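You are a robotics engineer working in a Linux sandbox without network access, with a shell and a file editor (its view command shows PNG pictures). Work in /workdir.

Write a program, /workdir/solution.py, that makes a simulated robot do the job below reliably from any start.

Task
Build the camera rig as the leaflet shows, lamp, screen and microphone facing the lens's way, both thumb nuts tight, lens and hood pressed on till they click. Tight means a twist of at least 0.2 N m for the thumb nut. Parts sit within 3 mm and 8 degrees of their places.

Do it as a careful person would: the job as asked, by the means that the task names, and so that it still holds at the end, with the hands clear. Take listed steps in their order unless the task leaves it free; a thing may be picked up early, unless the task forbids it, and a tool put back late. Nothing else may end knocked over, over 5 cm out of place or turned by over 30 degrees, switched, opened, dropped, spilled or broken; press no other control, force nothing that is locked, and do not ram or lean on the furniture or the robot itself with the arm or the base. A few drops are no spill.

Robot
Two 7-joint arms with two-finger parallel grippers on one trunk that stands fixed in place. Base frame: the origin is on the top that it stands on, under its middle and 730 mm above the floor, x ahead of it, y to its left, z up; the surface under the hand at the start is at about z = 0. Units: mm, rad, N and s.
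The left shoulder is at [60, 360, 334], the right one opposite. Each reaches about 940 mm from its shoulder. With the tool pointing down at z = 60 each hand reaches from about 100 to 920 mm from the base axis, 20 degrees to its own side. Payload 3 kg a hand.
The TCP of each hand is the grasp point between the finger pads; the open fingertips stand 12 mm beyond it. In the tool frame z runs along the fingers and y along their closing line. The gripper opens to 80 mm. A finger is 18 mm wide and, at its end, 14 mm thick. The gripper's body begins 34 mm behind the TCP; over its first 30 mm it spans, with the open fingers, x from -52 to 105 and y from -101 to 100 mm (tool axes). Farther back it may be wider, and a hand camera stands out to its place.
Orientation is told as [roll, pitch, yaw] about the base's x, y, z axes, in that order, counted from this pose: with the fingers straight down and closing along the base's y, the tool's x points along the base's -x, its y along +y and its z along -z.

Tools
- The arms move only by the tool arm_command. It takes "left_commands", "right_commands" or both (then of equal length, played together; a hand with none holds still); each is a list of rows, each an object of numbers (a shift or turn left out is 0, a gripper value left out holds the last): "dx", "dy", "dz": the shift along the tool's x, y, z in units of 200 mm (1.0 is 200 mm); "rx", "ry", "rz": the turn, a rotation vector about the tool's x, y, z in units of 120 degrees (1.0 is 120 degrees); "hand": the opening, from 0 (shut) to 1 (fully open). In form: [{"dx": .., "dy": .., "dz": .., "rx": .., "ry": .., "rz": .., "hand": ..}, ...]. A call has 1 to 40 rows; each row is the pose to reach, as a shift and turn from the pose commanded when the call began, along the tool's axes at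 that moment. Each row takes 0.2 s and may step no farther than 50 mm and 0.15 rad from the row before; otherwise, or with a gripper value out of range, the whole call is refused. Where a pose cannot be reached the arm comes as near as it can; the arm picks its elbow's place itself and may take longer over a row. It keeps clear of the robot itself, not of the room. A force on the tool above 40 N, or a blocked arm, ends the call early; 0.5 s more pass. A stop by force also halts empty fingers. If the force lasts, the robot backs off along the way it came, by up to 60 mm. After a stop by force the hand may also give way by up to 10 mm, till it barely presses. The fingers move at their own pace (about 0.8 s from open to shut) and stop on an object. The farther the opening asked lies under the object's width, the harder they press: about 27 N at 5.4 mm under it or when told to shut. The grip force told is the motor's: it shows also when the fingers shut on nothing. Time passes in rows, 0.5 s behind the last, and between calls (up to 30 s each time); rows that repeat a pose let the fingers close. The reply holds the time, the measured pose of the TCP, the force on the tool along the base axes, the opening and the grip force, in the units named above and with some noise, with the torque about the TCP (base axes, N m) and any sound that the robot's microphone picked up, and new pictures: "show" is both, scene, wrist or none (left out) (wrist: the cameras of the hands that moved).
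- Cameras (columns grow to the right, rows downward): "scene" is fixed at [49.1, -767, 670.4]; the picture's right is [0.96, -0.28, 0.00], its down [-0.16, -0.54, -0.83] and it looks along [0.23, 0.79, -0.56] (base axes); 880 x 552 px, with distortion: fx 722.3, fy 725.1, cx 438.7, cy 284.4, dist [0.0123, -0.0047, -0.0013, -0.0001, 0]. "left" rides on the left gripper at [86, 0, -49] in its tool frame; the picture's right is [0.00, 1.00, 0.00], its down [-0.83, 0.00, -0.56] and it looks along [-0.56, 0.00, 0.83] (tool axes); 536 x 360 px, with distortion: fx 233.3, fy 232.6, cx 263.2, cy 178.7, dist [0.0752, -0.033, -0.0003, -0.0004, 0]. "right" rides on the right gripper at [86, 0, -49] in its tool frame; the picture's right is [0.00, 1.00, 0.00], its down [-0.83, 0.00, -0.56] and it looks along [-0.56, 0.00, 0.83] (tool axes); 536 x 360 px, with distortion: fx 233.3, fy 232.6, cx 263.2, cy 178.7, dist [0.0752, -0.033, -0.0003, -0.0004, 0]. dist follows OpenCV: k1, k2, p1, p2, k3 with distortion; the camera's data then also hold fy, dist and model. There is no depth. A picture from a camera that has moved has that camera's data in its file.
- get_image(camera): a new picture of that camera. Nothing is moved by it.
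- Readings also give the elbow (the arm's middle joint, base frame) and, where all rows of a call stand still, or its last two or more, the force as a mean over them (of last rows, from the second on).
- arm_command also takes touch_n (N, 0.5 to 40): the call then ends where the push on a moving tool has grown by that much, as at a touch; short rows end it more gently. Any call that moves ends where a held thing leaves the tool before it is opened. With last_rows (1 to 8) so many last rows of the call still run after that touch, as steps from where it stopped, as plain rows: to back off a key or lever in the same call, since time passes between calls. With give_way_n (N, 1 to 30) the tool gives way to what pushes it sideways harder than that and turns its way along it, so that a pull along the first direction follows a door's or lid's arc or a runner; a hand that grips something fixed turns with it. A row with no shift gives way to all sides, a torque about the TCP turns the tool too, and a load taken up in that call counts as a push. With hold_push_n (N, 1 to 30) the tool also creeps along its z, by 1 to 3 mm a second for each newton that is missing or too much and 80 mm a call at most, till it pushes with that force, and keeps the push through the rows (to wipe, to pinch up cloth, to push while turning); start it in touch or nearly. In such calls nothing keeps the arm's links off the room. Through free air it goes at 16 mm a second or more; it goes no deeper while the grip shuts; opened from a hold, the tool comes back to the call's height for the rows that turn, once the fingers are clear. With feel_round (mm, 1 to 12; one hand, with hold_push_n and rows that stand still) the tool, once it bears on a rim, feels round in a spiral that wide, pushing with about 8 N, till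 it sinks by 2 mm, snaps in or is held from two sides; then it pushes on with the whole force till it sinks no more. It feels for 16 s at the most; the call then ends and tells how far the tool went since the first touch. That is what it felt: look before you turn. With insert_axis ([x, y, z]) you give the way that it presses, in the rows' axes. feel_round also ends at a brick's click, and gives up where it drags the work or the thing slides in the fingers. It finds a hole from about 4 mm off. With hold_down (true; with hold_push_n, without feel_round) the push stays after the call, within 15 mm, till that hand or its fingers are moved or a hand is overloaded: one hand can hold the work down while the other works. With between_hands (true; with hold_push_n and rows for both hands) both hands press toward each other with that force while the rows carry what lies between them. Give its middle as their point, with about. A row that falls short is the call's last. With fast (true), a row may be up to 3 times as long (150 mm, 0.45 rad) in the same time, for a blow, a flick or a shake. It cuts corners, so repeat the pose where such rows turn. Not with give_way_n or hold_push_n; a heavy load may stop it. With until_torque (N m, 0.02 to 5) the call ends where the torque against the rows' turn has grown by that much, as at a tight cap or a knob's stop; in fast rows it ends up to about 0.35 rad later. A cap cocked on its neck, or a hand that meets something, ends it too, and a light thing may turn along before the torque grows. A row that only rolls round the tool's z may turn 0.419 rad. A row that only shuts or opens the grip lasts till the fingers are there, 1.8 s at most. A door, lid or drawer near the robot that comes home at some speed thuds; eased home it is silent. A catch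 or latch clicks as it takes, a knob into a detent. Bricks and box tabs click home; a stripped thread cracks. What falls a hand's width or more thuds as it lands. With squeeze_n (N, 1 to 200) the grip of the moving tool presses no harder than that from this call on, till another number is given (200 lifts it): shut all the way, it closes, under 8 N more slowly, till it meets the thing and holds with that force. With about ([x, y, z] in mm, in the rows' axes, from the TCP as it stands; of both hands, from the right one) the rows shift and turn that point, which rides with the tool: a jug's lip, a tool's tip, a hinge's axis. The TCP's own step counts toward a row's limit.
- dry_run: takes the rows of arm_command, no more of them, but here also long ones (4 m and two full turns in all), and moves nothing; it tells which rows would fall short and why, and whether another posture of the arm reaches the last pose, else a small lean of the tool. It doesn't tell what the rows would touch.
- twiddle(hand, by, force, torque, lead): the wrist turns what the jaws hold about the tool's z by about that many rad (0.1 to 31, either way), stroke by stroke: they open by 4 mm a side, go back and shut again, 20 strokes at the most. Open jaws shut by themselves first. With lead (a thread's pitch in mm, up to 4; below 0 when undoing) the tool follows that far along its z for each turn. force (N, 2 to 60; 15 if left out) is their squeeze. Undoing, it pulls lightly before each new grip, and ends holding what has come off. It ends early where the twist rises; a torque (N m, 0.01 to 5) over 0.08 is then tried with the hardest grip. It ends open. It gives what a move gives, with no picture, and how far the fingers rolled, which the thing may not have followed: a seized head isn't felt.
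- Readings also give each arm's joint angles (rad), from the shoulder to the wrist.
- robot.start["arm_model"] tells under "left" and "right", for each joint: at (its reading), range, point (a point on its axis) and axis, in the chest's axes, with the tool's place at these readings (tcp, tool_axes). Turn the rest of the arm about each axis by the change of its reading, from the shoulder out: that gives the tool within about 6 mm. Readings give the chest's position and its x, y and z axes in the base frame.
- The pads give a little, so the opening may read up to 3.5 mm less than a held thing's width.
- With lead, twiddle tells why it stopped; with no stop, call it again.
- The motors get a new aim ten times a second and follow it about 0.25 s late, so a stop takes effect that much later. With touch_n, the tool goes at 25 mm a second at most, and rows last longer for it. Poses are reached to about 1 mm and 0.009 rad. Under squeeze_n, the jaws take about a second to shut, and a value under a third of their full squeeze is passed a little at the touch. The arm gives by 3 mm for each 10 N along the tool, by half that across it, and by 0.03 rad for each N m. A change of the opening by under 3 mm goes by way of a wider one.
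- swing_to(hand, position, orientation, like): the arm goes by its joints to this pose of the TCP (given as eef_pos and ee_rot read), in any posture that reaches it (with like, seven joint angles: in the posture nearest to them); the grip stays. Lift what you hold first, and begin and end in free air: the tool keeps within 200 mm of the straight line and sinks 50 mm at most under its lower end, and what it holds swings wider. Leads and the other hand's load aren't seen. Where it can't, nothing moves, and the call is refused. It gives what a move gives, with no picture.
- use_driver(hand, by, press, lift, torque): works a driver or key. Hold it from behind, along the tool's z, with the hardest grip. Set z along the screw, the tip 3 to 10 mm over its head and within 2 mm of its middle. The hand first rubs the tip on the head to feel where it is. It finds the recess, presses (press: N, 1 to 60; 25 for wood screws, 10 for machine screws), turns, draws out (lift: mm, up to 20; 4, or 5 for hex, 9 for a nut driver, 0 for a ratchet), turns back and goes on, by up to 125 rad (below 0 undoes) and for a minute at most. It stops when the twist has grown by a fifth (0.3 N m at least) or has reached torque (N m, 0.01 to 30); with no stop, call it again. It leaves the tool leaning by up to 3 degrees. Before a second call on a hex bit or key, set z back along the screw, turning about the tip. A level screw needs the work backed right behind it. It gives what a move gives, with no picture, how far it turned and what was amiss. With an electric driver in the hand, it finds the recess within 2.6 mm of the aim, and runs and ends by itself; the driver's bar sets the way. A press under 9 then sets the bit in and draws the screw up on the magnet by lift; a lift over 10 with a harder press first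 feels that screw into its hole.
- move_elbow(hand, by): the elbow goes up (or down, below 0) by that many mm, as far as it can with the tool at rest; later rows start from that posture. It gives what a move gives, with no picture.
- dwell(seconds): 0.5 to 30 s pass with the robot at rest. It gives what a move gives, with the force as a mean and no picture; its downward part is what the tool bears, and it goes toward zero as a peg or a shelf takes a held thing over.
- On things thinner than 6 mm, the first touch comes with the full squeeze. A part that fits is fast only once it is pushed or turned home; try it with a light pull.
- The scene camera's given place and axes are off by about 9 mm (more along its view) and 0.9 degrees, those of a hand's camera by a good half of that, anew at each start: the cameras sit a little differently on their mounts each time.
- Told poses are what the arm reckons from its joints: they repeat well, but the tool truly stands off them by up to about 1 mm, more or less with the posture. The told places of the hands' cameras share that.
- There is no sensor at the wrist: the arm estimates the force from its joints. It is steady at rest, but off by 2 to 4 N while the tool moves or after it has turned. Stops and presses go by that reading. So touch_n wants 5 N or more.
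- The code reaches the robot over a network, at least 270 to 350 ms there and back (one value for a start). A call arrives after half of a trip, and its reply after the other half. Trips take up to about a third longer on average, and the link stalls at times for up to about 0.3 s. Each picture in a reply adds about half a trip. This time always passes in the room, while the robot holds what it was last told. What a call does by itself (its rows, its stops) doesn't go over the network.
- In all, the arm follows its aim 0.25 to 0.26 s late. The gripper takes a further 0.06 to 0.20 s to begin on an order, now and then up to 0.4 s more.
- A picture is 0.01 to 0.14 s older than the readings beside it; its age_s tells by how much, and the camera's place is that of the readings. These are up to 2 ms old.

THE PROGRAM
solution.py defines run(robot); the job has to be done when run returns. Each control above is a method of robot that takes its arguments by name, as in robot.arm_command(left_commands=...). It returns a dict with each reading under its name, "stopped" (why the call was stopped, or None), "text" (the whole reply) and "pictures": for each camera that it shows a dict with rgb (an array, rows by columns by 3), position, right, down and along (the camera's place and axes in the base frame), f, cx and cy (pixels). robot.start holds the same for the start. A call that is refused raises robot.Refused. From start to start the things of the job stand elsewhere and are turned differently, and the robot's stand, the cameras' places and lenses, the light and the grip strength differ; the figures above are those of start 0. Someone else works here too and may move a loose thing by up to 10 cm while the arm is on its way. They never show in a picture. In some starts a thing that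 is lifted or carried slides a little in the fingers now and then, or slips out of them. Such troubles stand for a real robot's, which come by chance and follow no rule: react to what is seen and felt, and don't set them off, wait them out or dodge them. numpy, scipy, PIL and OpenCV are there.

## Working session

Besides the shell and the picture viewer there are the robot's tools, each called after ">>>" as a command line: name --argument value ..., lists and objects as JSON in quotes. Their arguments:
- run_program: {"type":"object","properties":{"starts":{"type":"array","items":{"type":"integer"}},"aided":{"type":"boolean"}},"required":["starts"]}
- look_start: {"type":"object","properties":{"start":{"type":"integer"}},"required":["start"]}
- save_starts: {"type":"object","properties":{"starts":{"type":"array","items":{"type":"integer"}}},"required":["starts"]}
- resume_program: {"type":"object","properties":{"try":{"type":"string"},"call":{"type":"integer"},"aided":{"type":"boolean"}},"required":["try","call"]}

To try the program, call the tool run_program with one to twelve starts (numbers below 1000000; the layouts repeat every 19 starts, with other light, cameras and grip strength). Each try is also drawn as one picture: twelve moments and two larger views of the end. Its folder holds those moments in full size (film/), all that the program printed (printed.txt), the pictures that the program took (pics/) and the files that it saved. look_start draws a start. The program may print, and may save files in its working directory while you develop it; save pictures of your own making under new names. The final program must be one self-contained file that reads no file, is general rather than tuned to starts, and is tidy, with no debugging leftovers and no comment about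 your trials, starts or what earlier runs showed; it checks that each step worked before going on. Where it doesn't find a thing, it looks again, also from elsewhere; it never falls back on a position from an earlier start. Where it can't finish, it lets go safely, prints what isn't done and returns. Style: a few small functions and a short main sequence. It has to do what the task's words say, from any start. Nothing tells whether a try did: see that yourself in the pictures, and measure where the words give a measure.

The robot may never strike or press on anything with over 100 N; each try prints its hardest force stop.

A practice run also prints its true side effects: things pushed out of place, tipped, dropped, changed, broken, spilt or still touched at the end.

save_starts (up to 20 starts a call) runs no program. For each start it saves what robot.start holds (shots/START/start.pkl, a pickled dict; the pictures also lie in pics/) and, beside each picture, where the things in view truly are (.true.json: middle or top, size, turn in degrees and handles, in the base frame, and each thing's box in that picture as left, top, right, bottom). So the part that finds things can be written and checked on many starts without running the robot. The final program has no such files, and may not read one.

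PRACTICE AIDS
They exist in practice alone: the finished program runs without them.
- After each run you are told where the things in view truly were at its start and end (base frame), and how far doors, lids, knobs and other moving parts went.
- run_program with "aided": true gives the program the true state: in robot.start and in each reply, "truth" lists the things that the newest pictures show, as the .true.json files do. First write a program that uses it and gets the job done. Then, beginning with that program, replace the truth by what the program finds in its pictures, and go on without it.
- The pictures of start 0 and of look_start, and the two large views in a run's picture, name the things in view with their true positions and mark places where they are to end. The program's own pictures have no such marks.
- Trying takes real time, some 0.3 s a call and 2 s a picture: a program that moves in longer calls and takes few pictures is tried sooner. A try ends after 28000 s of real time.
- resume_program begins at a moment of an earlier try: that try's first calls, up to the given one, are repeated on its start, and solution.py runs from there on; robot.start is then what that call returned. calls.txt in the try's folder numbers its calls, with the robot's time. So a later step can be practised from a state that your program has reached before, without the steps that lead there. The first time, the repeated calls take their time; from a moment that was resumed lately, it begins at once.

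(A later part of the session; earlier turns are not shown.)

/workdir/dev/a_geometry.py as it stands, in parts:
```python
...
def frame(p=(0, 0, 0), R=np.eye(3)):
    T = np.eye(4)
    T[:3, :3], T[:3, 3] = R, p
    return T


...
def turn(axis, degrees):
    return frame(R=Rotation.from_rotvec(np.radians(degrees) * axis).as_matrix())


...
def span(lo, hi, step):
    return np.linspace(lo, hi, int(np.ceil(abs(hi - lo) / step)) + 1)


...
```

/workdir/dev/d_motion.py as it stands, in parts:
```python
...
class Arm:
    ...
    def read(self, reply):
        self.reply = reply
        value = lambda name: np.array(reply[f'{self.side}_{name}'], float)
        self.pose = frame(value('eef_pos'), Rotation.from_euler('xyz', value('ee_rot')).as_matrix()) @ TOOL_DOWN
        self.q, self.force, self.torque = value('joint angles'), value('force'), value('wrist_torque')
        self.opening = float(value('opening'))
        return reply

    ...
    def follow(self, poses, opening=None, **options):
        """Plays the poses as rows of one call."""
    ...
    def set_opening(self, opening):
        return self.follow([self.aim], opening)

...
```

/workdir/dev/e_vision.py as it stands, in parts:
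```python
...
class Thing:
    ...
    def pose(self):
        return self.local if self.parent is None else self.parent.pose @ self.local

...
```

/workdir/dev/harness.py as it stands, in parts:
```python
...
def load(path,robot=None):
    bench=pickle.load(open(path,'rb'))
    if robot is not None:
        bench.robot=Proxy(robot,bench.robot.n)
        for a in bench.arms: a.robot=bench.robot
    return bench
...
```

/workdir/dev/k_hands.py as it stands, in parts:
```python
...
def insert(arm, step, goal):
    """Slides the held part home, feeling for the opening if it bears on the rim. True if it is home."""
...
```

```bash
cd /workdir; cat dev/e_*.py
```

```text
from b_shapes import *
from d_motion import *
# ---------------------------------------------------------------- fitting shapes to pictures

ROUND = ('side grip', 'thumb nut', 'lens', 'hood', 'windscreen')
LYING_FREE = np.array([20, 20, 0, 0, 0, 20.0])
MOSTLY_HUE = np.eye(3) - 0.2


class Thing:
    """A shape at a pose; with a parent (a thing or an arm) it rides on that."""

    def __init__(self, name, shape, local, parent=None):
        self.name, self.shape, self.local, self.parent = name, shape, local, parent

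    @property
    def pose(self):
        return self.local if self.parent is None else self.parent.pose @ self.local

    def lineage(self):
        return [self] + (self.parent.lineage() if isinstance(self.parent, Thing) else [])

    @property
    def centre(self):
        return apply(self.pose, self.shape.centre)

    def points(self):
        return apply(self.pose, self.shape.points)

    def cast(self, origin, rays):
        t, colour, normal = self.shape.cast(apply(inv(self.pose), origin), rays @ self.pose[:3, :3])
        return t, colour, normal @ self.pose[:3, :3].T


class View:
    """A picture of a hand camera, with its colours scaled so that the table is 1."""

    def __init__(self, picture, arm, hidden=np.zeros((0, 4))):
        self.mount, self.tool, self.opening, self.local = arm.mount, arm.pose, arm.opening, np.eye(4)
        self.focal, self.middle = np.array([picture['f'], picture['fy']]), np.array([picture['cx'], picture['cy']])
        self.k1, self.k2, self.p1, self.p2 = picture['dist'][:4]
        rgb = picture['rgb'].astype(np.float32)
        self.size = np.array(rgb.shape[1::-1])
        self.mask = self.outline_mask(hidden)
        self.image = rgb / table_colour(rgb, self.mask)
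        tone = tones(cv2.GaussianBlur(self.image, (0, 0), 0.7))
        slant, calm = edge_slant(tone)
        self.tones, self.slant, self.bare = (a.astype(np.float16) for a in (tone, slant, calm * likeness(tone, tones(COLOURS[0]))))
        self.plain = (calm > 0.4) & (tone[..., 0] > -1.1) & (np.hypot(tone[..., 1], tone[..., 2]) < 0.14)

    @property
    def camera(self):
        return self.tool @ self.mount.local @ self.local

    def pixels(self, c):
        """Pixels of points given in the camera's frame."""
        depth = np.maximum(c[..., 2], 5)
        x, y = np.clip(c[..., 0] / depth, -1.3, 1.3), np.clip(c[..., 1] / depth, -1.0, 1.0)
        r = x * x + y * y
        gain = 1 + r * (self.k1 + self.k2 * r) + 2 * (self.p1 * y + self.p2 * x)
        return np.stack([x * gain + self.p2 * r, y * gain + self.p1 * r], -1) * self.focal + self.middle

    def project(self, points):
        return self.pixels(apply(inv(self.camera), points))

    def rays(self, pixels):
        """Rays (camera's frame, depth 1) through pixels."""
        rays = np.c_[(pixels - self.middle) / self.focal, np.ones(len(pixels))]
        for _ in range(5):
            rays[:, :2] += (pixels - self.pixels(100 * rays)) / self.focal
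        return rays

    def outline_mask(self, hidden):
        """Which pixels are free of the fingers and of the hidden spheres."""
        mask = np.ones(self.size[::-1], np.uint8)
        for points in finger_hulls(self.opening):
            cv2.fillConvexPoly(mask, cv2.convexHull(self.pixels(apply(inv(self.mount.local), points)).astype(np.int32)), 0)
        for centre, radius in zip(apply(inv(self.camera), hidden[:, :3]), hidden[:, 3]):
            rim = centre + radius * unit(grid(*[(-1, -0.4, 0.4, 1)] * 3))
            if rim[:, 2].min() > 5:
                cv2.fillConvexPoly(mask, cv2.convexHull(self.pixels(rim).astype(np.int32)), 0)
        mask[:3], mask[-3:], mask[:, :3], mask[:, -3:] = 0, 0, 0, 0
        return mask > 0

    def may_show(self, thing):
        return self.mask[self.index(self.project(apply(thing.pose, thing.shape.points[::23])))].any()

    def index(self, pixels):
        u = np.clip(np.rint(pixels).astype(int), 0, self.size - 1)
        return u[..., 1], u[..., 0]

    def sample(self, pixels):
        u = pixels.astype(np.float32)
        return cv2.remap(self.image, u[..., 0], u[..., 1], cv2.INTER_LINEAR, borderMode=cv2.BORDER_REPLICATE)


def finger_hulls(opening):
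    pad = grid((-10, 10), (-1, 15.5), (-7, 13))
    shank = np.vstack([grid((-10, 10), (8, 18), (-5,)), grid((-11.5, 11.5), (15, 27.5), (-30,))])
    root = grid((-12, 12), (0, 28), (-27, -40))
    return [(p + [0, opening / 2, 0]) * [1, side, 1] for p in (pad, shank, root) for side in (1, -1)]


def table_colour(rgb, mask):
    """The usual colour of the smooth, grey, bright part of a picture."""
    soft = cv2.GaussianBlur(rgb, (0, 0), 2)
    grey = soft.mean(2)
    rough = cv2.dilate(grey, np.ones((9, 9))) - cv2.erode(grey, np.ones((9, 9)))
    plain = mask & (rough < 0.08 * grey) & (np.ptp(soft, axis=2) < 0.3 * grey)
    plain = plain if plain.sum() > 500 else mask
    return np.median(soft[plain & (grey >= np.percentile(grey[plain], 35))], 0)


def tones(rgb):
    """Brightness and two hues on a log scale."""
    return np.log(np.maximum(rgb, 0) + 0.05) @ np.array([[1 / 3, 1, 0], [1 / 3, -1, -1], [1 / 3, 0, 1]], np.float32)


def likeness(seen, expected):
    """From 0 to 1, how well tones agree; light and gloss may pale or deepen a hue."""
    size = np.hypot(expected[..., 1], expected[..., 2]) + 1e-6
    d = seen - expected
    along = (d[..., 1] * expected[..., 1] + d[..., 2] * expected[..., 2]) / size
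    across = np.maximum(d[..., 1] ** 2 + d[..., 2] ** 2 - along ** 2, 0)
    return np.exp(-0.5 * ((d[..., 0] / 0.4) ** 2 + (along / (0.055 + 0.42 * size)) ** 2 + across / (0.055 + 0.15 * size) ** 2))


def edge_slant(image):
    """For each pixel the doubled angle of the edges near it, as long as they are clear, and how calm it is there."""
    gx, gy = (ndimage.gaussian_filter(image, (0.9, 0.9, 0), order=order) for order in ((0, 1, 0), (1, 0, 0)))
    xx, xy, yy = (cv2.GaussianBlur((a * b).sum(2), (0, 0), 1.0) for a, b in ((gx, gx), (gx, gy), (gy, gy)))
    total = xx + yy + 0.035 ** 2
    return np.stack([yy - xx, -2 * xy], -1) / total[..., None], 0.035 ** 2 / total


def trace(things, origin, rays):
    """Distance (in ray lengths), colour and normal of what the rays meet first; the table if nothing else."""
    t = np.where(rays[:, 2] < -1e-6, (origin[2] + 1) / np.maximum(-rays[:, 2], 1e-6), 1e3)
    colour, normal, ways = np.zeros(len(rays), int), np.tile(Z, (len(rays), 1)), unit(rays)
    for thing in things:
        near = np.flatnonzero(np.linalg.norm(np.cross(ways, thing.centre - origin), axis=1) < thing.shape.radius + 1)
        if len(near):
            hit = thing.cast(origin, rays[near])
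            first = hit[0] < t[near]
            for old, new in zip((t, colour, normal), hit):
                old[near[first]] = new[first]
    return t, colour, normal


def shaded(colour, normal):
    return COLOURS[colour] * (0.54 + 0.46 * np.maximum(normal[..., 2:], -0.5))


def facing_edges(edges, eye):
    """Where a shape's edges appear from eye (both in its frame), their tangents, whether they face it, and whether as an outline."""
    core, tangent, a, b, radius, side = np.split(edges, (3, 6, 9, 12, 13), 1)
    sight = unit(eye - core)
    towards = (a * sight).sum(-1), (b * sight).sum(-1)
    across, middle = unit(np.cross(tangent, sight)), unit(a + b)
    across *= np.where(side != 0, side, np.sign((across * middle).sum(-1, keepdims=True)))
    square = np.cross(tangent, np.cross(eye - core, tangent))
    lean = np.minimum(radius / np.linalg.norm(square, axis=-1, keepdims=True), 1)
    across = lean * unit(square) + np.sqrt(1 - lean ** 2) * across
    outline = (np.minimum(*towards) < 0.05) | (side[:, 0] != 0)
    shown = ((np.maximum(*towards) > 0) | (side[:, 0] != 0)) & (np.abs((tangent * sight).sum(-1)) < 0.97)
    return core + radius * np.where(outline[..., None], across, middle), tangent, shown, outline


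class Match:
    """Where a picture shows the edges of a thing, looked for within reach pixels of where its pose puts them."""

    def __init__(self, view, thing, scene, reach, most=400):
        self.view, self.thing = view, thing
        eye = view.camera[:3, 3]
        points, tangent, shown, outline = facing_edges(thing.shape.edges, apply(inv(thing.pose), eye))
        world, tangent = apply(thing.pose, points), tangent @ thing.pose[:3, :3].T
        keep = np.flatnonzero(shown & view.mask[view.index(view.project(world))])
        keep = keep[np.unique(np.linspace(0, len(keep) - 1, min(most, len(keep))).astype(int))]
        rays = world[keep] - eye
        distance = np.linalg.norm(rays, axis=1)
        pixel, soft = distance / view.focal[0], (thing.shape.edges[keep, 12] * (thing.shape.edges[keep, 13] == 0))
        aside = unit(np.cross(tangent[keep], rays))
        t, colour, normal = trace(scene, eye, np.vstack([rays + aside * (np.sign(k) * 0.45 * soft + k * pixel)[:, None] for k in (0, 0.9, -0.9, 2.4, -2.4)]))
        t, colour, look = t.reshape(5, -1), colour.reshape(5, -1), shaded(colour, normal).reshape(5, -1, 3)
        distinct = (colour[1] != colour[2]) | (np.linalg.norm(np.subtract(*normal.reshape(5, -1, 3)[1:3]), axis=1) > 0.5)
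        good = distinct & ((1 - t[0]) * distance < 1 + 3 * soft) & ((1 - t[1:3].min(0)) * distance < 12)
        self.blur = np.hypot(0.5, (0.12 + np.where(outline[keep], 0.05, 0.4) * soft) / pixel)[good]
        self.index = keep[good]
        self.points, self.step, self.unsure = points[self.index], (look[1] - look[2])[good], np.isin(colour[1:3, good], UNSURE).any(0)
        narrow = (colour[1:3] != colour[3:]).any(0)[good]
        self.expected = np.clip(np.linalg.norm(self.step, axis=1) / 0.3, 0.3, 1) * np.where(narrow, 0.2, 1)
        self.pixels = view.project(world[self.index])
        along = unit(view.project(world[self.index] + 0.2 * tangent[self.index]) - self.pixels)
        self.normals = along[:, ::-1] * [-1, 1]
        self.normals *= np.sign(((view.project((world[keep] + 0.2 * aside)[good]) - self.pixels) * self.normals).sum(1))[:, None]
        self.offsets, self.weights = self.search(along, reach) if good.any() else np.zeros((2, 0))
        self.targets = (self.pixels * self.normals).sum(1) + self.offsets

    def search(self, along, reach):
        s = np.arange(-2 * int(reach) - 6, 2 * int(reach) + 7) / 2
        line = self.pixels[:, None] + s[:, None] * self.normals[:, None]
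        profile = sum(self.view.sample(line + k * along[:, None]) for k in (-1, 0, 1)) / 3
        slope = 2 * ndimage.gaussian_filter1d(profile, 1.3, axis=1, order=1)
        strength = np.linalg.norm(slope, axis=2)
        agree = (unit(slope @ MOSTLY_HUE) * unit(self.step @ MOSTLY_HUE)[:, None]).sum(2)
        sure = (~self.unsure * np.clip(np.linalg.norm(self.step, axis=1) / 0.12, 0, 1))[:, None]
        clarity = strength ** 2 / (strength ** 2 + 0.04 ** 2) * (1 - sure * (1 - np.clip(agree + 0.2, 0, 1)))
        peak = (strength >= np.roll(strength, 1, 1)) & (strength > np.roll(strength, -1, 1)) & (np.abs(s) <= reach)
        k = (peak * clarity * strength ** 0.3 * np.exp(-(s / reach) ** 2)).argmax(1).clip(1, len(s) - 2)
        n, self.peaks = np.arange(len(k)), peak * clarity * (self.expected * 0.5 / self.blur)[:, None]
        before, at, after = strength[n, k - 1], strength[n, k], strength[n, k + 1]
        fine = np.clip((before - after) / np.minimum(2 * (before - 2 * at + after), -1e-9), -0.5, 0.5)
        return s[k] + fine / 2, clarity[n, k] * peak[n, k] * self.expected

    def linear(self):
        """The points, how far (pixels) each is from its edge, and the change of that for a shift of the point."""
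        camera, world = self.view.camera, apply(self.thing.pose, self.points)
        c = apply(inv(camera), world)
        level = (self.view.pixels(c + np.vstack([0 * X, 0.01 * np.eye(3)])[:, None]) * self.normals).sum(2)
        return world, self.targets - level[0], (level[1:] - level[0]).T / 0.01 @ camera[:3, :3].T

    def support(self):
        """How much of the expected edge is there, and how much is expected."""
        return (self.weights * np.exp(-0.5 * (self.linear()[1] / (0.5 + self.blur)) ** 2)).sum(), self.expected.sum()

    def agreement(self, pivot, steps, width):
        """For each of many small steps about a pivot, how much edge lies within about width pixels of the points."""
        world, _, gradient = self.linear()
        bump = np.exp(-0.5 * (np.arange(-8 * width, 8 * width + 1) / (2 * width)) ** 2)
        field = np.minimum(ndimage.convolve1d(self.peaks, bump, axis=1, mode='constant'), self.peaks.max(1, keepdims=True))
        at = np.rint(2 * twist_rows(world, gradient, pivot) @ steps.T).astype(int) + field.shape[1] // 2
        return np.take_along_axis(field, at.clip(0, field.shape[1] - 1), 1).sum(0)


def twist_rows(world, gradient, pivot):
    R = pivot[:3, :3]
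    return np.c_[gradient @ R, np.radians(np.cross(world - pivot[:3, 3], gradient) @ R)]


class Leeway:
    """How far (mm and degrees, about a pivot in its own frame) a thing, camera mount or view may stray from an anchor."""

    def __init__(self, item, spread, pivot=np.eye(4), anchor=None):
        self.item, self.spread, self.pivot = item, np.array(spread) + 1e-6, pivot
        self.anchor = item.local if anchor is None else anchor

    def strayed(self):
        return gap(self.anchor @ self.pivot, self.item.local @ self.pivot)

    def step(self, v):
        self.item.local = self.item.local @ self.pivot @ nudge(v) @ inv(self.pivot)


def on_table(thing, spread=LYING_FREE):
    spins = thing.name in ROUND and abs(thing.pose[2, 2]) > 0.99
    return Leeway(thing, np.multiply(spread, [1, 1, 1, 1, 1, not spins]), inv(thing.pose) @ frame(thing.centre))


def adjust(matches, leeways, scale, rounds=3):
    """Uses the leeways to make the matched edges fall into place. Returns the spreads that remain."""
    column = {leeway.item: 6 * i for i, leeway in enumerate(leeways)}
    spread = np.concatenate([leeway.spread for leeway in leeways])
    for _ in range(rounds):
        H, b = np.diag(spread ** -2.0), -np.concatenate([leeway.strayed() for leeway in leeways]) / spread ** 2
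        for match in matches:
            world, miss, gradient = match.linear()
            weight = match.weights / (1 + miss ** 2 / (scale ** 2 + match.blur ** 2)) ** 2 / match.blur ** 2 / (1 + match.weights.sum() / 25)
            things, cameras = ([k for k in keys if k in column] for keys in (match.thing.lineage(), (match.view.mount, match.view)))
            J = np.hstack([twist_rows(world, gradient, k.pose @ leeways[column[k] // 6].pivot) for k in things]
                          + [-twist_rows(world, gradient, match.view.camera) for _ in cameras])
            at = np.concatenate([column[k] + np.arange(6) for k in things + cameras])
            H[np.ix_(at, at)] += J.T @ (J * weight[:, None])
            b[at] += J.T @ (miss * weight)
        covariance = np.linalg.inv(H)
        for leeway, step in zip(leeways, (covariance @ b).reshape(-1, 6)):
            leeway.step(step)
    return np.sqrt(np.diag(covariance)).reshape(-1, 6)


def matches_of(things, views, others, reach, most):
    scene = things + [other for other in others if other not in things]
    matches = [Match(view, thing, scene, reach, most) for thing in things for view in views if view.may_show(thing)]
    return [match for match in matches if len(match.index)]


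def hunt(leeway, things, views, others, spread, reach=26):
    """Tries steps of about spread all round, and takes the one that puts most edges of the things onto edges of the views."""
    matches, best = matches_of(things, views, others, reach, 250), np.zeros(6)
    for share, width in ((1, 2), (0.25, 1)) if matches else ():
        steps = best + share * np.array(spread) * RNG.normal(size=(2500, 6)) * span(0, 1, 1 / 2499)[:, None] ** 0.2
        score = sum(match.agreement(leeway.item.pose @ leeway.pivot, steps, width) for match in matches)
        best = steps[np.argmax(score * (1 - 0.012 * ((steps / (np.array(spread) + 1e-6)) ** 2).sum(1)))]
    leeway.step(best)


def fit(leeways, views, others, reaches=(5, 3, 2), most=400, unseen=0):
    """Draws things onto their edges in the views. Returns for each the share of its edges that is then borne out, or unseen if none show."""
    things = [leeway.item for leeway in leeways if isinstance(leeway.item, Thing)]
    for reach in reaches:
        matches = matches_of(things, views, others, reach, most)
        adjust(matches, leeways, 0.4 * reach)
    sums = np.array([sum((np.array(m.support()) for m in matches if m.thing is thing), np.zeros(2)) for thing in things])
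    return (sums[:, 0] + 5 * unseen) / (sums[:, 1] + 5)
```

```bash
cd /workdir; cat dev/cl.sh; cat /tmp/ed.py; for s in 20 21 30 33; do echo == $s; grep -n -A1 "twiddle" runs/020_start$s/calls.log | cut -c1-330 | grep -v '^--' | head -24; done
```

```text
#!/bin/bash
grep -E "^ +#|passed its limit|left the tool|REFUSED|thud|blocked|short" "$1/calls.log" | grep -vE "${3:-NOTHING}" | sed -E "s/arm_command //; s/'(left|right)_commands'/rows/; s/ M\[[^]]*\]//; s/\(the readings are from after the stop\)//; s/; the commanded pose [^{]*//; s/the force on the tool changed by as much as was asked/TOUCH/; s/stopped in //; s/\((left|right) hand\)//; s/ +/ /g; s/\[ /[/g; s/'//g; s/^ # //; s/-0\. /0 /g; s/\. / /g; s/-0\.\]/0]/g; s/\.\]/]/g; s/ +/ /g" | cut -c1-${2:-200}
def sub(f,a,b,n=1):
    f='/workdir/dev/'+f; s=open(f).read(); assert s.count(a)>=1,(f,a); open(f,'w').write(s.replace(a,b) if n==0 else s.replace(a,b,n))
def cut(f,a,b,new):
    "replace from the start of a up to (not including) b"
    f='/workdir/dev/'+f; s=open(f).read(); i=s.index(a); j=s.index(b,i+1) if b else len(s); open(f,'w').write(s[:i]+new+s[j:])
== 20
389:268 t593 twiddle {'hand': 'left', 'by': 16, 'lead': 1.25, 'torque': 0.35} -> [391.6   4.6 133.7] F[-1.7  0.5 -0.5] M[-0.03 -0.21  0.22] o41.3 g0.0  {'fingers rolled': 16.005, 'strokes': 7}
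390:      # twiddled [-0.5  0.8 -3.6] 3.18 16.00 None
391-269 t594 arm_command {'left_commands': 1} -> [392.1   3.3 134.7] F[-1.2  1.7  0.2] M[-0.11 -0.12  0.22] o41.3 g0.1  
392:270 t657 twiddle {'hand': 'left', 'by': 16, 'lead': 1.25, 'torque': 0.35} -> [391.6   4.6 132.3] F[-1.   1.   0.2] M[-0.13 -0.13  0.17] o41.3 g0.1  {'fingers rolled': 16.005, 'strokes': 7}
393:      # twiddled [-0.5  0.8 -5. ] 6.37 16.00 None
394-271 t658 arm_command {'left_commands': 1} -> [391.1   3.9 131.2] F[ 0.7  1.1 -0.3] M[-0.09  0.03  0.18] o41.3 g0.0  
395:272 t722 twiddle {'hand': 'left', 'by': 16, 'lead': 1.25, 'torque': 0.35} -> [391.8   4.3 131.7] F[-1.7  0.7 -1. ] M[-0.16 -0.08  0.1 ] o40.6 g0.0  {'fingers rolled': 16.005, 'strokes': 7}
396:      # twiddled [-0.3  0.5 -5.6] 7.80 16.00 None
397-273 t723 arm_command {'left_commands': 1} -> [391.7   4.5 129.8] F[-2.3  0.2  0.2] M[-0.08 -0.11  0.16] o40.6 g0.0  
398:274 t787 twiddle {'hand': 'left', 'by': 16, 'lead': 1.25, 'torque': 0.35} -> [390.1   5.6 130.6] F[-1.   0.7 -0.5] M[-0.04 -0.07  0.23] o42.0 g0.2  {'fingers rolled': 16.005, 'strokes': 7}
399:      # twiddled [-2.   1.8 -6.7] 7.80 16.00 None
400-275 t788 arm_command {'left_commands': 1} -> [391.7   4.1 129.4] F[-1.8  0.4 -0.7] M[ 0.01 -0.09  0.29] o42.0 g0.0  
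401:276 t861 twiddle {'hand': 'left', 'by': 16, 'lead': 1.25, 'torque': 0.35} -> [389.6   5.1 130.2] F[-0.8  1.3  1. ] M[-0.12 -0.13  0.05] o40.8 g0.0  {'fingers rolled': 10.507, 'strokes': 10}
402:      # twiddled [-2.5  1.3 -7.1] 7.80 10.51 None
403-277 t862 arm_command {'left_commands': 1} -> [392.3   4.4 129.1] F[-2.3  1.7  0.4] M[-0.25 -0.2   0.01] o40.8 g0.1  
404:278 t936 twiddle {'hand': 'left', 'by': -31, 'lead': -1.25} -> [389.4   4.9 131.7] F[-0.8  0.1  0.3] M[-0.14  0.32 -0.43] o40.8 g0.0  {'fingers rolled': -17.296, 'strokes': 7}
405-279 t937 arm_command {'left_commands': 1} -> [389.4   4.9 131.7] F[-0.7 -0.6  0.6] M[-0.03  0.41 -0.46] o25.7 g23.0  
== 21
517:354 t789 twiddle {'hand': 'left', 'by': 16, 'lead': 1.25, 'torque': 0.35} -> [384.2  26.5 133.2] F[-2.1 -0.1 -0.9] M[ 0.16 -0.11 -0.2 ] o40.7 g0.0  {'fingers rolled': 16.005, 'strokes': 7}
518:      # twiddled [-0.1  0.7 -3.9] 3.18 16.00 None
519-355 t790 arm_command {'left_commands': 1} -> [385.3  26.4 134. ] F[-1.9  0.2 -1.3] M[ 0.14 -0.03 -0.29] o40.7 g0.2  
520:356 t853 twiddle {'hand': 'left', 'by': 16, 'lead': 1.25, 'torque': 0.35} -> [383.8  25.9 130.9] F[-1.5 -0.9 -1.7] M[ 0.33 -0.02 -0.09] o40.7 g0.0  {'fingers rolled': 16.005, 'strokes': 7}
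521:      # twiddled [-0.5  0.1 -6.2] 6.37 16.00 None
522-357 t854 arm_command {'left_commands': 1} -> [383.9  25.9 130.9] F[-1.7 -0.9 -1.9] M[ 0.27 -0.05 -0.05] o40.7 g0.0  
523:358 t917 twiddle {'hand': 'left', 'by': 16, 'lead': 1.25, 'torque': 0.35} -> [383.8  25.8 129.9] F[-0.6 -0.2 -0.6] M[ 0.16  0.11 -0.08] o40.3 g0.0 it turns too hard, or the strokes slip, at about 0.30 N m {'fingers rolled': 13.631, 'strokes': 7}
524:      # twiddled [-0.5  0.  -7.2] 7.80 13.63 it turns too hard, or the strokes slip, at about 0.30 N m
525-359 t918 arm_command {'left_commands': 1} -> [383.8  25.8 129.9] F[-0.3 -0.1 -0.6] M[ 0.14  0.14 -0.08] o40.3 g0.1  
526:360 t968 twiddle {'hand': 'left', 'by': 16, 'lead': 1.25, 'torque': 0.35} -> [383.3  26.4 130.7] F[-0.7 -1.  -1.3] M[ 0.31  0.14 -0.16] o40.9 g0.0 it turns too hard, or the strokes slip, at about 0.28 N m {'fingers rolled': 9.198, 'strokes': 5}
527:      # twiddled [-1.   0.6 -6.4] 7.80 9.20 it turns too hard, or the strokes slip, at about 0.28 N m
528-361 t968 arm_command {'left_commands': 1} -> [384.4  25.9 129.5] F[-1.   0.4 -0.6] M[ 0.04  0.03 -0.2 ] o40.9 g0.0  
529:362 t1032 twiddle {'hand': 'left', 'by': 16, 'lead': 1.25, 'torque': 0.35} -> [382.9  27.3 133.4] F[-1.1  0.5 -1.7] M[ 0.05 -0.04 -0.02] o41.1 g0.0  {'fingers rolled': 16.005, 'strokes': 6}
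530:      # twiddled [-1.4  1.5 -3.7] 7.80 16.00 None
531-363 t1033 arm_command {'left_commands': 1} -> [383.9  25.6 129. ] F[-0.4  0.  -1.6] M[ 0.07  0.09 -0.02] o41.1 g0.0  
532:364 t1108 twiddle {'hand': 'left', 'by': -31, 'lead': -1.25} -> [382.6  27.2 131.9] F[-1.1 -0.5 -1.9] M[ 0.16  0.01 -0.01] o41.8 g0.1  {'fingers rolled': -10.647, 'strokes': 10}
533-365 t1110 arm_command {'left_commands': 1} -> [382.6  27.2 131.9] F[-0.7 -0.4 -1.7] M[ 0.19 -0.02 -0.03] o25.7 g19.9  
== 30
401:274 t569 twiddle {'hand': 'left', 'by': 16, 'lead': 1.25, 'torque': 0.35} -> [319.5 -15.7 133.8] F[-1.   0.1 -0.6] M[-0.1   0.01 -0.04] o40.8 g0.0  {'fingers rolled': 16.005, 'strokes': 7}
402:      # twiddled [-0.1  0.3 -3.3] 3.18 16.00 None
403-275 t570 arm_command {'left_commands': 1} -> [319.5 -15.7 133.8] F[-1.3 -0.3 -0.9] M[-0.08 -0.01 -0.04] o40.8 g0.1  
404:276 t633 twiddle {'hand': 'left', 'by': 16, 'lead': 1.25, 'torque': 0.35} -> [319.5 -15.2 132.4] F[-0.3  0.2 -1.8] M[-0.01  0.07 -0.11] o40.8 g0.1  {'fingers rolled': 16.005, 'strokes': 7}
405:      # twiddled [-0.1  0.8 -4.7] 6.37 16.00 None
406-277 t634 arm_command {'left_commands': 1} -> [319.6 -16.3 130.4] F[-0.1  0.6 -1.6] M[-0.08  0.15 -0.11] o40.8 g0.1  
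407:278 t700 twiddle {'hand': 'left', 'by': 16, 'lead': 1.25, 'torque': 0.35} -> [319.  -15.7 130.8] F[ 0.   0.5 -1.5] M[-0.04  0.16 -0.1 ] o40.3 g0.0  {'fingers rolled': 16.005, 'strokes': 7}
408:      # twiddled [-0.6  0.3 -6.3] 7.80 16.00 None
409-279 t702 arm_command {'left_commands': 1} -> [320.  -15.8 129. ] F[-0.6  1.2 -1.2] M[-0.1   0.07 -0.08] o40.3 g0.0  
410:280 t765 twiddle {'hand': 'left', 'by': 16, 'lead': 1.25, 'torque': 0.35} -> [318.2 -14.9 131.1] F[ 0.4 -0.5 -0.9] M[-0.02  0.21  0.06] o41.3 g0.1  {'fingers rolled': 16.005, 'strokes': 7}
411:      # twiddled [-1.4  1.1 -6. ] 7.80 16.00 None
412-281 t766 arm_command {'left_commands': 1} -> [319.7 -15.7 129. ] F[-0.9  0.2 -0.7] M[-0.09  0.04  0.08] o41.3 g0.0  
413:282 t832 twiddle {'hand': 'left', 'by': 16, 'lead': 1.25, 'torque': 0.35} -> [318.8 -13.8 131.3] F[-0.1  0.6  0. ] M[-0.02  0.17 -0.12] o41.0 g0.1  {'fingers rolled': 15.01, 'strokes': 8}
414:      # twiddled [-0.8  2.2 -5.8] 7.80 15.01 None
415-283 t833 arm_command {'left_commands': 1} -> [319.6 -15.7 128.9] F[-0.2  0.   0.2] M[ 0.05  0.03 -0.06] o41.0 g0.2  
416:284 t908 twiddle {'hand': 'left', 'by': -31, 'lead': -1.25} -> [318.7 -14.4 131.7] F[-1.2  0.7  0.8] M[ 0.18 -0.16 -0.26] o40.8 g0.0  {'fingers rolled': -17.994, 'strokes': 7}
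417-285 t910 arm_command {'left_commands': 1} -> [318.7 -14.4 131.7] F[-1.4  1.1  0.7] M[ 0.12 -0.16 -0.26] o25.4 g36.9  
== 33
382:265 t584 twiddle {'hand': 'left', 'by': 16, 'lead': 1.25, 'torque': 0.35} -> [ 302.1 -173.8  134.4] F[-2.   0.3 -1.5] M[ 0.05 -0.02  0.22] o40.7 g0.0  {'fingers rolled': 16.005, 'strokes': 7}
383:      # twiddled [ 1.1  0.1 -2.6] 3.18 16.00 None
384-266 t585 arm_command {'left_commands': 1} -> [ 300.5 -174.2  134.4] F[-1.9  0.2 -1.6] M[0.07 0.09 0.14] o40.7 g0.1  
385:267 t648 twiddle {'hand': 'left', 'by': 16, 'lead': 1.25, 'torque': 0.35} -> [ 301.7 -173.9  132.6] F[-2.3 -0.2 -1. ] M[ 0.1  -0.1   0.03] o40.7 g0.0  {'fingers rolled': 16.005, 'strokes': 7}
386:      # twiddled [ 0.7  0.  -4.4] 6.37 16.00 None
387-268 t649 arm_command {'left_commands': 1} -> [ 300.8 -173.1  130.8] F[-2.7  0.5 -0.6] M[ 0.03 -0.19  0.03] o40.7 g0.0  
388:269 t698 twiddle {'hand': 'left', 'by': 16, 'lead': 1.25, 'torque': 0.35} -> [ 301.5 -173.8  131.6] F[-1.7 -0.3 -0.4] M[ 0.03 -0.06  0.04] o40.0 g0.0 it turns too hard, or the strokes slip, at about 0.32 N m {'fingers rolled': 8.098, 'strokes': 6}
389:      # twiddled [ 0.5  0.1 -5.4] 7.80 8.10 it turns too hard, or the strokes slip, at about 0.32 N m
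390-270 t700 arm_command {'left_commands': 1} -> [ 301.3 -173.9  129.4] F[-1.1 -0.9 -0.4] M[ 0.   -0.05  0.07] o40.0 g0.0  
391:271 t766 twiddle {'hand': 'left', 'by': 16, 'lead': 1.25, 'torque': 0.35} -> [ 300.9 -172.5  133.3] F[-1.3  0.4 -1.4] M[-0.13 -0.05  0.  ] o41.6 g0.0  {'fingers rolled': 16.005, 'strokes': 7}
392:      # twiddled [-0.1  1.4 -3.7] 7.80 16.00 None
393-272 t767 arm_command {'left_commands': 1} -> [ 300.8 -173.7  129.6] F[-0.9  0.1 -0.6] M[0.03 0.03 0.13] o41.6 g0.0  
394:273 t835 twiddle {'hand': 'left', 'by': 16, 'lead': 1.25, 'torque': 0.35} -> [ 300.6 -173.   133.4] F[ 0.  -0.8 -1.6] M[0.03 0.13 0.14] o40.2 g0.0  {'fingers rolled': 16.005, 'strokes': 7}
395:      # twiddled [-0.4  0.9 -3.6] 7.80 16.00 None
396-274 t836 arm_command {'left_commands': 1} -> [ 301.  -174.3  129. ] F[-0.3 -0.2 -0.6] M[0.   0.03 0.25] o40.2 g0.1  
397:275 t899 twiddle {'hand': 'left', 'by': -31, 'lead': -1.25} -> [ 300.2 -173.2  130.7] F[-2.4  0.2 -0.9] M[-1.24  0.2   0.22] o41.9 g0.0  {'fingers rolled': -13.631, 'strokes': 6}
398-276 t901 arm_command {'left_commands': 1} -> [ 300.2 -173.2  130.7] F[-2.6  0.3 -1.1] M[-1.22  0.17  0.22] o25.5 g29.9  
```

```bash
cd /workdir; ls runs/020_start20 runs/017_start10 | head -70 | tr '\n' ' '; grep -n -A1 "twiddle" runs/015_start10/calls.log runs/016_start*/calls.log | cut -c1-260 | grep -v '^--' | grep -E "twiddle \{" | sed -E 's/F\[[^]]*\]//' | head -40; awk '/^--- 358$/,/^--- 359$/' runs/020_start21/texts.log
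```

```text
runs/017_start10: calls.log calls.txt ck_0376_13.pkl ck_0407_hover.pkl ck_0413_14.pkl ck_0471_hover.pkl ck_0483_hover.pkl ck_0489_15.pkl ck_0504_hover.pkl ck_0510_16.pkl ck_0527_hover.pkl ck_0533_17.pkl ck_0549_hover.pkl ck_0556_end.pkl film film.png pics printed.txt solution.py texts.log views  runs/020_start20: calls.log calls.txt ck_0049_explored.pkl ck_0065_0.pkl ck_0089_hover.pkl ck_0094_1.pkl ck_0109_hover.pkl ck_0115_2.pkl ck_0129_hover.pkl ck_0134_3.pkl ck_0152_hover.pkl ck_0158_4.pkl ck_0175_hover.pkl ck_0181_5.pkl ck_0196_hover.pkl ck_0204_6.pkl ck_0219_hover.pkl ck_0227_7.pkl ck_0245_hover.pkl ck_0251_8.pkl ck_0266_hover.pkl ck_0384_end.pkl film film.png pics printed.txt solution.py texts.log views runs/015_start10/calls.log:342:257 t509 twiddle {'hand': 'left', 'by': 20, 'lead': 1.25, 'torque': 0.3} -> [424.8   4.1 128.8]  M[ 0.25 -0.34  0.08] o40.8 g0.1  {'fingers rolled': 18.675, 'strokes': 7}
runs/015_start10/calls.log:345:259 t573 twiddle {'hand': 'left', 'by': 20, 'lead': 1.25, 'torque': 0.3} -> [424.6   3.  125.8]  M[ 0.02 -0.17  0.08] o40.8 g0.1  {'fingers rolled': 15.708, 'strokes': 6}
runs/015_start10/calls.log:348:261 t611 twiddle {'hand': 'left', 'by': 20, 'lead': 1.25, 'torque': 0.3} -> [423.7   4.  125.6]  M[ 0.08 -0.22  0.07] o40.8 g0.1 the twist at the wrist rose to the torque asked for {'fingers rolled': 4.992, 'stro
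runs/016_start1/calls.log:457:301 t658 twiddle {'hand': 'left', 'by': 20, 'lead': 1.25, 'torque': 0.33} -> [392.1   4.3 130.3]  M[-0.17 -0.06 -0.1 ] o41.7 g0.0  {'fingers rolled': 18.326, 'strokes': 7}
runs/016_start1/calls.log:459:302 t720 twiddle {'hand': 'left', 'by': 20, 'lead': 1.25, 'torque': 0.33} -> [392.    4.6 129.5]  M[-0.02 -0.23 -0.2 ] o41.4 g0.0  {'fingers rolled': 16.406, 'strokes': 6}
runs/016_start1/calls.log:461:303 t769 twiddle {'hand': 'left', 'by': 20, 'lead': 1.25, 'torque': 0.33} -> [392.    4.8 130.2]  M[-0.26 -0.13 -0.22] o41.7 g0.0 the twist at the wrist rose to the torque asked for {'fingers rolled': 7.679, 'stro
runs/016_start10/calls.log:403:270 t573 twiddle {'hand': 'left', 'by': 20, 'lead': 1.25, 'torque': 0.33} -> [423.8   3.8 130.6]  M[-0.06 -0.04  0.04] o40.8 g0.1  {'fingers rolled': 18.675, 'strokes': 7}
runs/016_start10/calls.log:405:271 t636 twiddle {'hand': 'left', 'by': 20, 'lead': 1.25, 'torque': 0.33} -> [423.2   4.4 128.2]  M[0.06 0.   0.05] o40.8 g0.0  {'fingers rolled': 15.708, 'strokes': 6}
runs/016_start10/calls.log:407:272 t672 twiddle {'hand': 'left', 'by': 20, 'lead': 1.25, 'torque': 0.33} -> [422.9   4.1 128. ]  M[-0.08 -0.13 -0.05] o40.1 g0.0 the twist at the wrist rose to the torque asked for {'fingers rolled': 4.747, 'str
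runs/016_start10/calls.log:463:309 t806 twiddle {'hand': 'left', 'by': 20, 'lead': 1.25, 'torque': 0.33} -> [ 386.7 -143.9  129.3]  M[-0.34  0.13 -0.14] o40.8 g0.0  {'fingers rolled': 19.897, 'strokes': 7}
runs/016_start10/calls.log:465:310 t868 twiddle {'hand': 'left', 'by': 20, 'lead': 1.25, 'torque': 0.33} -> [ 386.5 -143.4  125.9]  M[-0.15  0.17  0.03] o40.8 g0.0  {'fingers rolled': 15.708, 'strokes': 6}
runs/016_start10/calls.log:467:311 t903 twiddle {'hand': 'left', 'by': 20, 'lead': 1.25, 'torque': 0.33} -> [ 385.7 -143.3  125.7]  M[-0.53  0.35 -0.26] o40.8 g0.1 the twist at the wrist rose to the torque asked for {'fingers rolled': 3.403, '
runs/016_start14/calls.log:383:261 t546 twiddle {'hand': 'left', 'by': 20, 'lead': 1.25, 'torque': 0.33} -> [ 302.6 -173.6  131. ]  M[-0.32  0.09  0.13] o41.3 g0.0  {'stops so far': '1, the hardest at 40 N', 'fingers rolled': 16.755, 'strokes'
runs/016_start14/calls.log:385:262 t607 twiddle {'hand': 'left', 'by': 20, 'lead': 1.25, 'torque': 0.33} -> [ 302.5 -173.   128.6]  M[-0.34  0.03  0.13] o40.8 g0.1  {'stops so far': '1, the hardest at 40 N', 'fingers rolled': 15.708, 'strokes': 6
runs/016_start14/calls.log:387:263 t654 twiddle {'hand': 'left', 'by': 20, 'lead': 1.25, 'torque': 0.33} -> [ 302.  -173.4  128.3]  M[-0.16 -0.1   0.2 ] o40.7 g0.0 the twist at the wrist rose to the torque asked for {'stops so far': '1, the ha
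runs/016_start3/calls.log:382:258 t552 twiddle {'hand': 'left', 'by': 20, 'lead': 1.25, 'torque': 0.33} -> [400.1  87.7 128.4]  M[-0.04 -0.11 -0.26] o40.9 g0.1  {'fingers rolled': 18.151, 'strokes': 7}
runs/016_start3/calls.log:384:259 t617 twiddle {'hand': 'left', 'by': 20, 'lead': 1.25, 'torque': 0.33} -> [400.4  87.2 125.9]  M[-0.05 -0.26 -0.26] o40.9 g0.0  {'fingers rolled': 15.708, 'strokes': 6}
runs/016_start3/calls.log:386:260 t673 twiddle {'hand': 'left', 'by': 20, 'lead': 1.25, 'torque': 0.33} -> [397.6 102.4 122.4]  M[-0.19  0.16 -0.34] o36.2 g8.0 the grip shut on nothing {'fingers rolled': 6.283, 'strokes': 3}
runs/016_start3/calls.log:388:261 t675 twiddle {'hand': 'left', 'by': 20, 'lead': 1.25, 'torque': 0.33} -> [390.  111.5 122.3]  M[ 0.15 -0.03 -0.19] o0.0 g31.7 the jaws are shut, and hold nothing {'fingers rolled': 0.0, 'strokes': 0}
runs/016_start3/calls.log:390:262 t676 twiddle {'hand': 'left', 'by': 20, 'lead': 1.25, 'torque': 0.33} -> [389.9 111.4 122.3]  M[ 0.19 -0.14 -0.17] o0.0 g31.9 the grip shut on nothing {'fingers rolled': 0.0, 'strokes': 0}
--- 358
clock: 916.9
left_eef_pos: [383.8, 25.8, 129.9]
left_ee_rot: [-0.01, -0.005, 2.476]
left_force: [-0.6, -0.2, -0.6]
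left_mean force: [-0.77, -0.12, -0.73]
left_wrist_torque: [0.16, 0.11, -0.08]
left_opening: 40.3
left_gripper_force: 0.0
left_joint angles: [-0.086, 0.209, 0.848, 2.503, -0.335, 0.531, -2.761]
left_elbow: [183.9, 307.8, 632.0]
right_eef_pos: [330.1, -430.0, 480.0]
right_ee_rot: [0.0, -0.002, 0.002]
right_force: [-2.3, -2.2, -2.5]
right_mean force: [-2.49, -1.95, -2.47]
right_wrist_torque: [0.16, -0.28, 0.16]
right_opening: 34.5
right_gripper_force: 0.1
right_joint angles: [-0.239, -0.883, -0.009, 2.438, -0.007, 1.585, -0.246]
right_elbow: [-125.9, -314.9, 597.9]
chest position: [0.1, -0.1, 334.0]
chest axes: [[1.0, 0.0, 0.0], [0.0, 1.0, 0.0], [0.0, 0.0, 1.0]]
fingers rolled: 13.631
strokes: 7
stopped: it turns too hard, or the strokes slip, at about 0.30 N m
--- 359
```

```bash
cd /workdir; sed -n '275,279p' runs/020_start30/calls.txt | cut -c1-200; ls runs/020_start30/ck* | tail -4; awk '/^--- 277$/,/^--- 278$/' runs/020_start30/texts.log | grep -E "left_(joint|ee_rot|eef)"; python -c "
import sys; sys.path.insert(0,'dev')
from harness import *
from m_main import *
b=load('runs/020_start30/ck_0272_hover.pkl'); print(b.arms[0].chain.limits.T, b.arms[0].chain.axes[6], b.arms[0].q)"; cat dev/simplan.py
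```

```text
275 570.0 s arm_command
276 633.1 s twiddle
277 634.1 s arm_command
278 700.5 s twiddle
279 701.5 s arm_command
runs/020_start30/ck_0252_hover.pkl
runs/020_start30/ck_0258_8.pkl
runs/020_start30/ck_0272_hover.pkl
runs/020_start30/ck_0390_end.pkl
left_eef_pos: [319.6, -16.3, 130.4]
left_ee_rot: [-0.021, 0.0, -1.934]
left_joint angles: [0.286, 0.148, 0.654, 2.531, -0.161, 0.515, -0.857]
[[-2.86 -1.73 -2.86  0.1  -2.86 -0.58 -3.65]
 [ 2.86  1.73  2.86  3.04  2.86  3.12  2.08]] [ 0. -0.  1.] [ 0.94  0.09  0.03  2.54 -0.01  0.52 -0.37]
"""offline: plan all steps on the saved layouts, teleporting the parts"""
from harness import *
from devlib import *
import l_steps
from l_steps import *
def offline(s):
    b=load(f'/tmp/bench{s}.pkl')
    b.kept_free=np.zeros((0,4,4))
    for a in b.arms: a.shunned=[]
    for t in b.things:
        if t.name in SHAPES: t.shape=IN_HOLDER.get(t.name,SHAPES[t.name])
    if s==14: b.named('microphone')[0].local=[T for n,T in truth_start(s) if n=='microphone'][0]
    L=b.things[0].pose
    if len(b.named('leaflet'))<2: b.things.append(Thing('leaflet',LEAFLET,shift(468 if s in (8,11) else 518,L[1,3]-665)@turn(Y,30)))
    note_walls(b)
    b.parked={a:a.spheres() for a in b.arms}
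    return b
def tag(stop): return f'{stop.arm.side[0]}w{stop.hold.width:.0f}t{np.degrees(np.arcsin(stop.hold.pose[2,0])):.0f}'
out=[]
def pick(b,part,stop): stop.arm.held=part; out.append(f'[{part.name}:{tag(stop)}')
def put_down(b,arm,targets): arm.held.local=targets[0][0]; out.append(f'->{arm.held.local[:2,3].round()}]')
def tow(b,stop,poses):
    b.named('baseplate')[0].local=poses[-1]; out.append(f'[TOW {tag(stop)} {5*len(poses)-5}mm -> {poses[-1,:2,3].round()} {heading(poses[-1]):.0f}]')
def put_away(b,arm):
    out.append('ASKEW'); put_down(b,arm,[next(free_spots(b,arm.held))[None]])
l_steps.pick,l_steps.put_down,l_steps.tow,l_steps.put_away=pick,put_down,tow,put_away
def play(s,upto=99):
    b=offline(s); base=b.named('baseplate')[0]; out.clear(); t0=time.time()
    try: rescue_parts(b)
    except Trouble as e: out.append(f'**ROOM {e}**')
    out.append(f'({time.time()-t0:.0f}s)')
    for step in STEPS[:upto]:
        try:
            part,stop=arrange(b,step)
            if stop.cost>1.6: out.append(f'{step.name[:7]}:{tag(stop)}/{stop.cost:.1f}')
        except Trouble as e: out.append(f'**{step.name}: {e}**'); part=[p for p in b.named(step.name) if p.parent is None][0]
        if step.name=='thumb nut':
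            ob=b.obstacles(b.arms[0],[part]); h=[h for h in holds(part) if h.pose[2,2]<-.998][0]; r=clearance(ob,step.goal(b)@SPINS@h.pose,42).min()
            if r<3: out.append(f'nut spin room {r:.0f}')
        if part.name in HOLDERS: b.things.append(Thing('holder',Shape(HOLDERS[part.name]),part.pose))
        part.parent,part.local,part.shape=b.named(step.host)[0],step.seat,SHAPES[part.name]
    print(s,base.pose[:2,3].round(),round(heading(base.pose)),f'{time.time()-t0:.0f}s',' '.join(out),flush=True)
    return b
if __name__=='__main__':
    for s in map(int,sys.argv[1:]): play(s)
```

```bash
cd /workdir; cat > solution.py <<'E'
import sys; sys.path.insert(0,'/workdir/dev')
from harness import *
from m_main import *
def run(robot):
    bench=load('/workdir/runs/020_start30/ck_0272_hover.pkl',robot); arm=bench.arms[0]; arm.read(robot.start); arm.aim=arm.pose
    mid=arm.aim; total=0
    def roll(a,b,step=0.35,**o):
        return arm.follow([frame(mid[:3,3]-Z*min(1.3,total*0.2),(mid@turn(Z,np.degrees(t)))[:3,:3]) for t in span(a,b,step)[1:]],**o)
    at=0
    for k in range(7):
        roll(at,-1.4,0.4); roll(-1.4,-1.2); free=arm.torque[2]
        arm.follow([arm.aim],0); shut=arm.torque[2]; at=-1.2; ms=[]
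        for j in range(4):
            r=roll(at,at+0.6,0.3); at+=0.6; total+=0.6; ms.append(round(arm.torque[2],2))
            if r.get('heard') or r['stopped']: print(r.get('heard'),r['stopped'])
        F=arm.force; g=r['left_gripper_force']; o=arm.opening
        arm.set_opening(38)
        print(k,f'total {total:.1f} free {free} shut {shut}',ms,'after',arm.torque[2],F,g,o,arm.pose[:3,3],arm.q[6])
E
(cd dev; nohup python simplan.py 0 1 2 3 4 5 6 7 8 9 10 11 12 13 14 15 16 17 18 > /tmp/simplan_all.txt 2>&1 &)
```

```text
(no output)
```

>>> resume_program --try "020_start30" --call 277

```text
start 30: the program ran to its end; ended at 708 s after 56 calls; force stops 0; side effects: none; picture: runs/021_start30/film.png
truly, at the start (base frame, mm): rig baseplate middle [361.0, -84.0, 69.0], turned -77.0 degrees; release plate middle [556.0, 238.0, 11.0], turned 100.0 degrees; video camera middle [384.0, 122.0, 39.0], turned -80.0 degrees; camera battery middle [314.0, 159.0, 21.0], turned -59.0 degrees; memory card middle [489.0, 258.0, 21.0], turned -90.0 degrees; side grip middle [391.0, -230.0, 45.0], turned -127.0 degrees; side grip middle [332.0, -277.0, 45.0], turned -103.0 degrees; bridge bar middle [118.0, -214.0, 10.0], turned -173.0 degrees; video lamp middle [213.0, -107.0, 26.0], turned 106.0 degrees; amber filter middle [432.0, -376.0, 34.0], turned -92.0 degrees; shock mount middle [547.0, -330.0, 17.0], turned 29.0 degrees; microphone middle [222.0, -369.0, 18.0], turned -106.0 degrees; windscreen middle [259.0, -283.0, 20.0], turned -108.0 degrees; monitor middle [107.0, 46.0, 31.0], turned 90.0 degrees; power bank middle [343.0, -367.0, 20.0], turned -78.0 degrees; thumb nut middle [181.0, 70.0, 7.0], turned -158.0 degrees
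truly, at the end (base frame, mm): rig baseplate middle [361.0, -84.0, 69.0], turned -77.0 degrees; release plate middle [337.0, -90.0, 25.0], turned 103.0 degrees; video camera middle [333.0, -90.0, 65.0], turned -77.0 degrees; memory card middle [346.0, -128.0, 87.0], turned -77.0 degrees; side grip middle [319.0, -16.0, 59.0], turned 5.0 degrees; side grip middle [353.0, -163.0, 59.0], turned -150.0 degrees; bridge bar middle [336.0, -89.0, 115.0], turned -77.0 degrees; video lamp middle [213.0, -107.0, 26.0], turned 106.0 degrees; amber filter middle [432.0, -376.0, 34.0], turned -92.0 degrees; shock mount middle [547.0, -330.0, 17.0], turned 29.0 degrees; microphone middle [222.0, -369.0, 18.0], turned -106.0 degrees; windscreen middle [259.0, -283.0, 20.0], turned -108.0 degrees; monitor middle [107.0, 46.0, 31.0], turned 90.0 degrees; power bank middle [386.0, -32.0, 34.0], turned 103.0 degrees; thumb nut middle [181.0, 70.0, 7.0], turned -158.0 degrees; thumb nut middle [319.0, -16.0, 120.0], turned -4.0 degrees
0 total 2.4 free -0.08 shut -0.08 [np.float64(-0.03), np.float64(-0.13), np.float64(-0.19), np.float64(-0.03)] after -0.02 [-6.4  5.4 -0.7] 36.7 25.7 [319.  -15.7 129.8] -2.026
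1 total 4.8 free -0.12 shut -0.08 [np.float64(-0.17), np.float64(-0.01), np.float64(0.1), np.float64(-0.13)] after -0.1 [-3.7  3.2 -0.8] 36.9 25.4 [318.8 -15.8 129.8] -2.021
2 total 7.2 free -0.08 shut -0.05 [np.float64(-0.05), np.float64(-0.08), np.float64(0.15), np.float64(0.17)] after -0.01 [-2.5  3.9 -0.8] 36.9 26.2 [319.8 -16.4 129.3] -2.026
3 total 9.6 free 0.03 shut 0.03 [np.float64(0.02), np.float64(0.18), np.float64(0.13), np.float64(-0.05)] after -0.23 [-2.4  3.6  1.5] 37.3 26.2 [319.2 -15.8 129. ] -2.023
4 total 12.0 free -0.02 shut 0.03 [np.float64(-0.09), np.float64(0.26), np.float64(0.15), np.float64(0.24)] after 0.0 [-2.1  4.3 -0.3] 36.6 25.9 [319.4 -16.9 129.6] -2.028
5 total 14.4 free -0.09 shut -0.13 [np.float64(-0.1), np.float64(0.29), np.float64(0.32), np.float64(0.11)] after -0.14 [-1.8  4.1 -0.6] 37.6 25.9 [319.9 -16.7 129. ] -2.021
6 total 16.8 free -0.06 shut -0.05 [np.float64(-0.09), np.float64(0.2), np.float64(0.24), np.float64(0.24)] after -0.08 [-0.2  3.6 -1.1] 37.0 25.9 [320.  -16.8 129.3] -2.03
```

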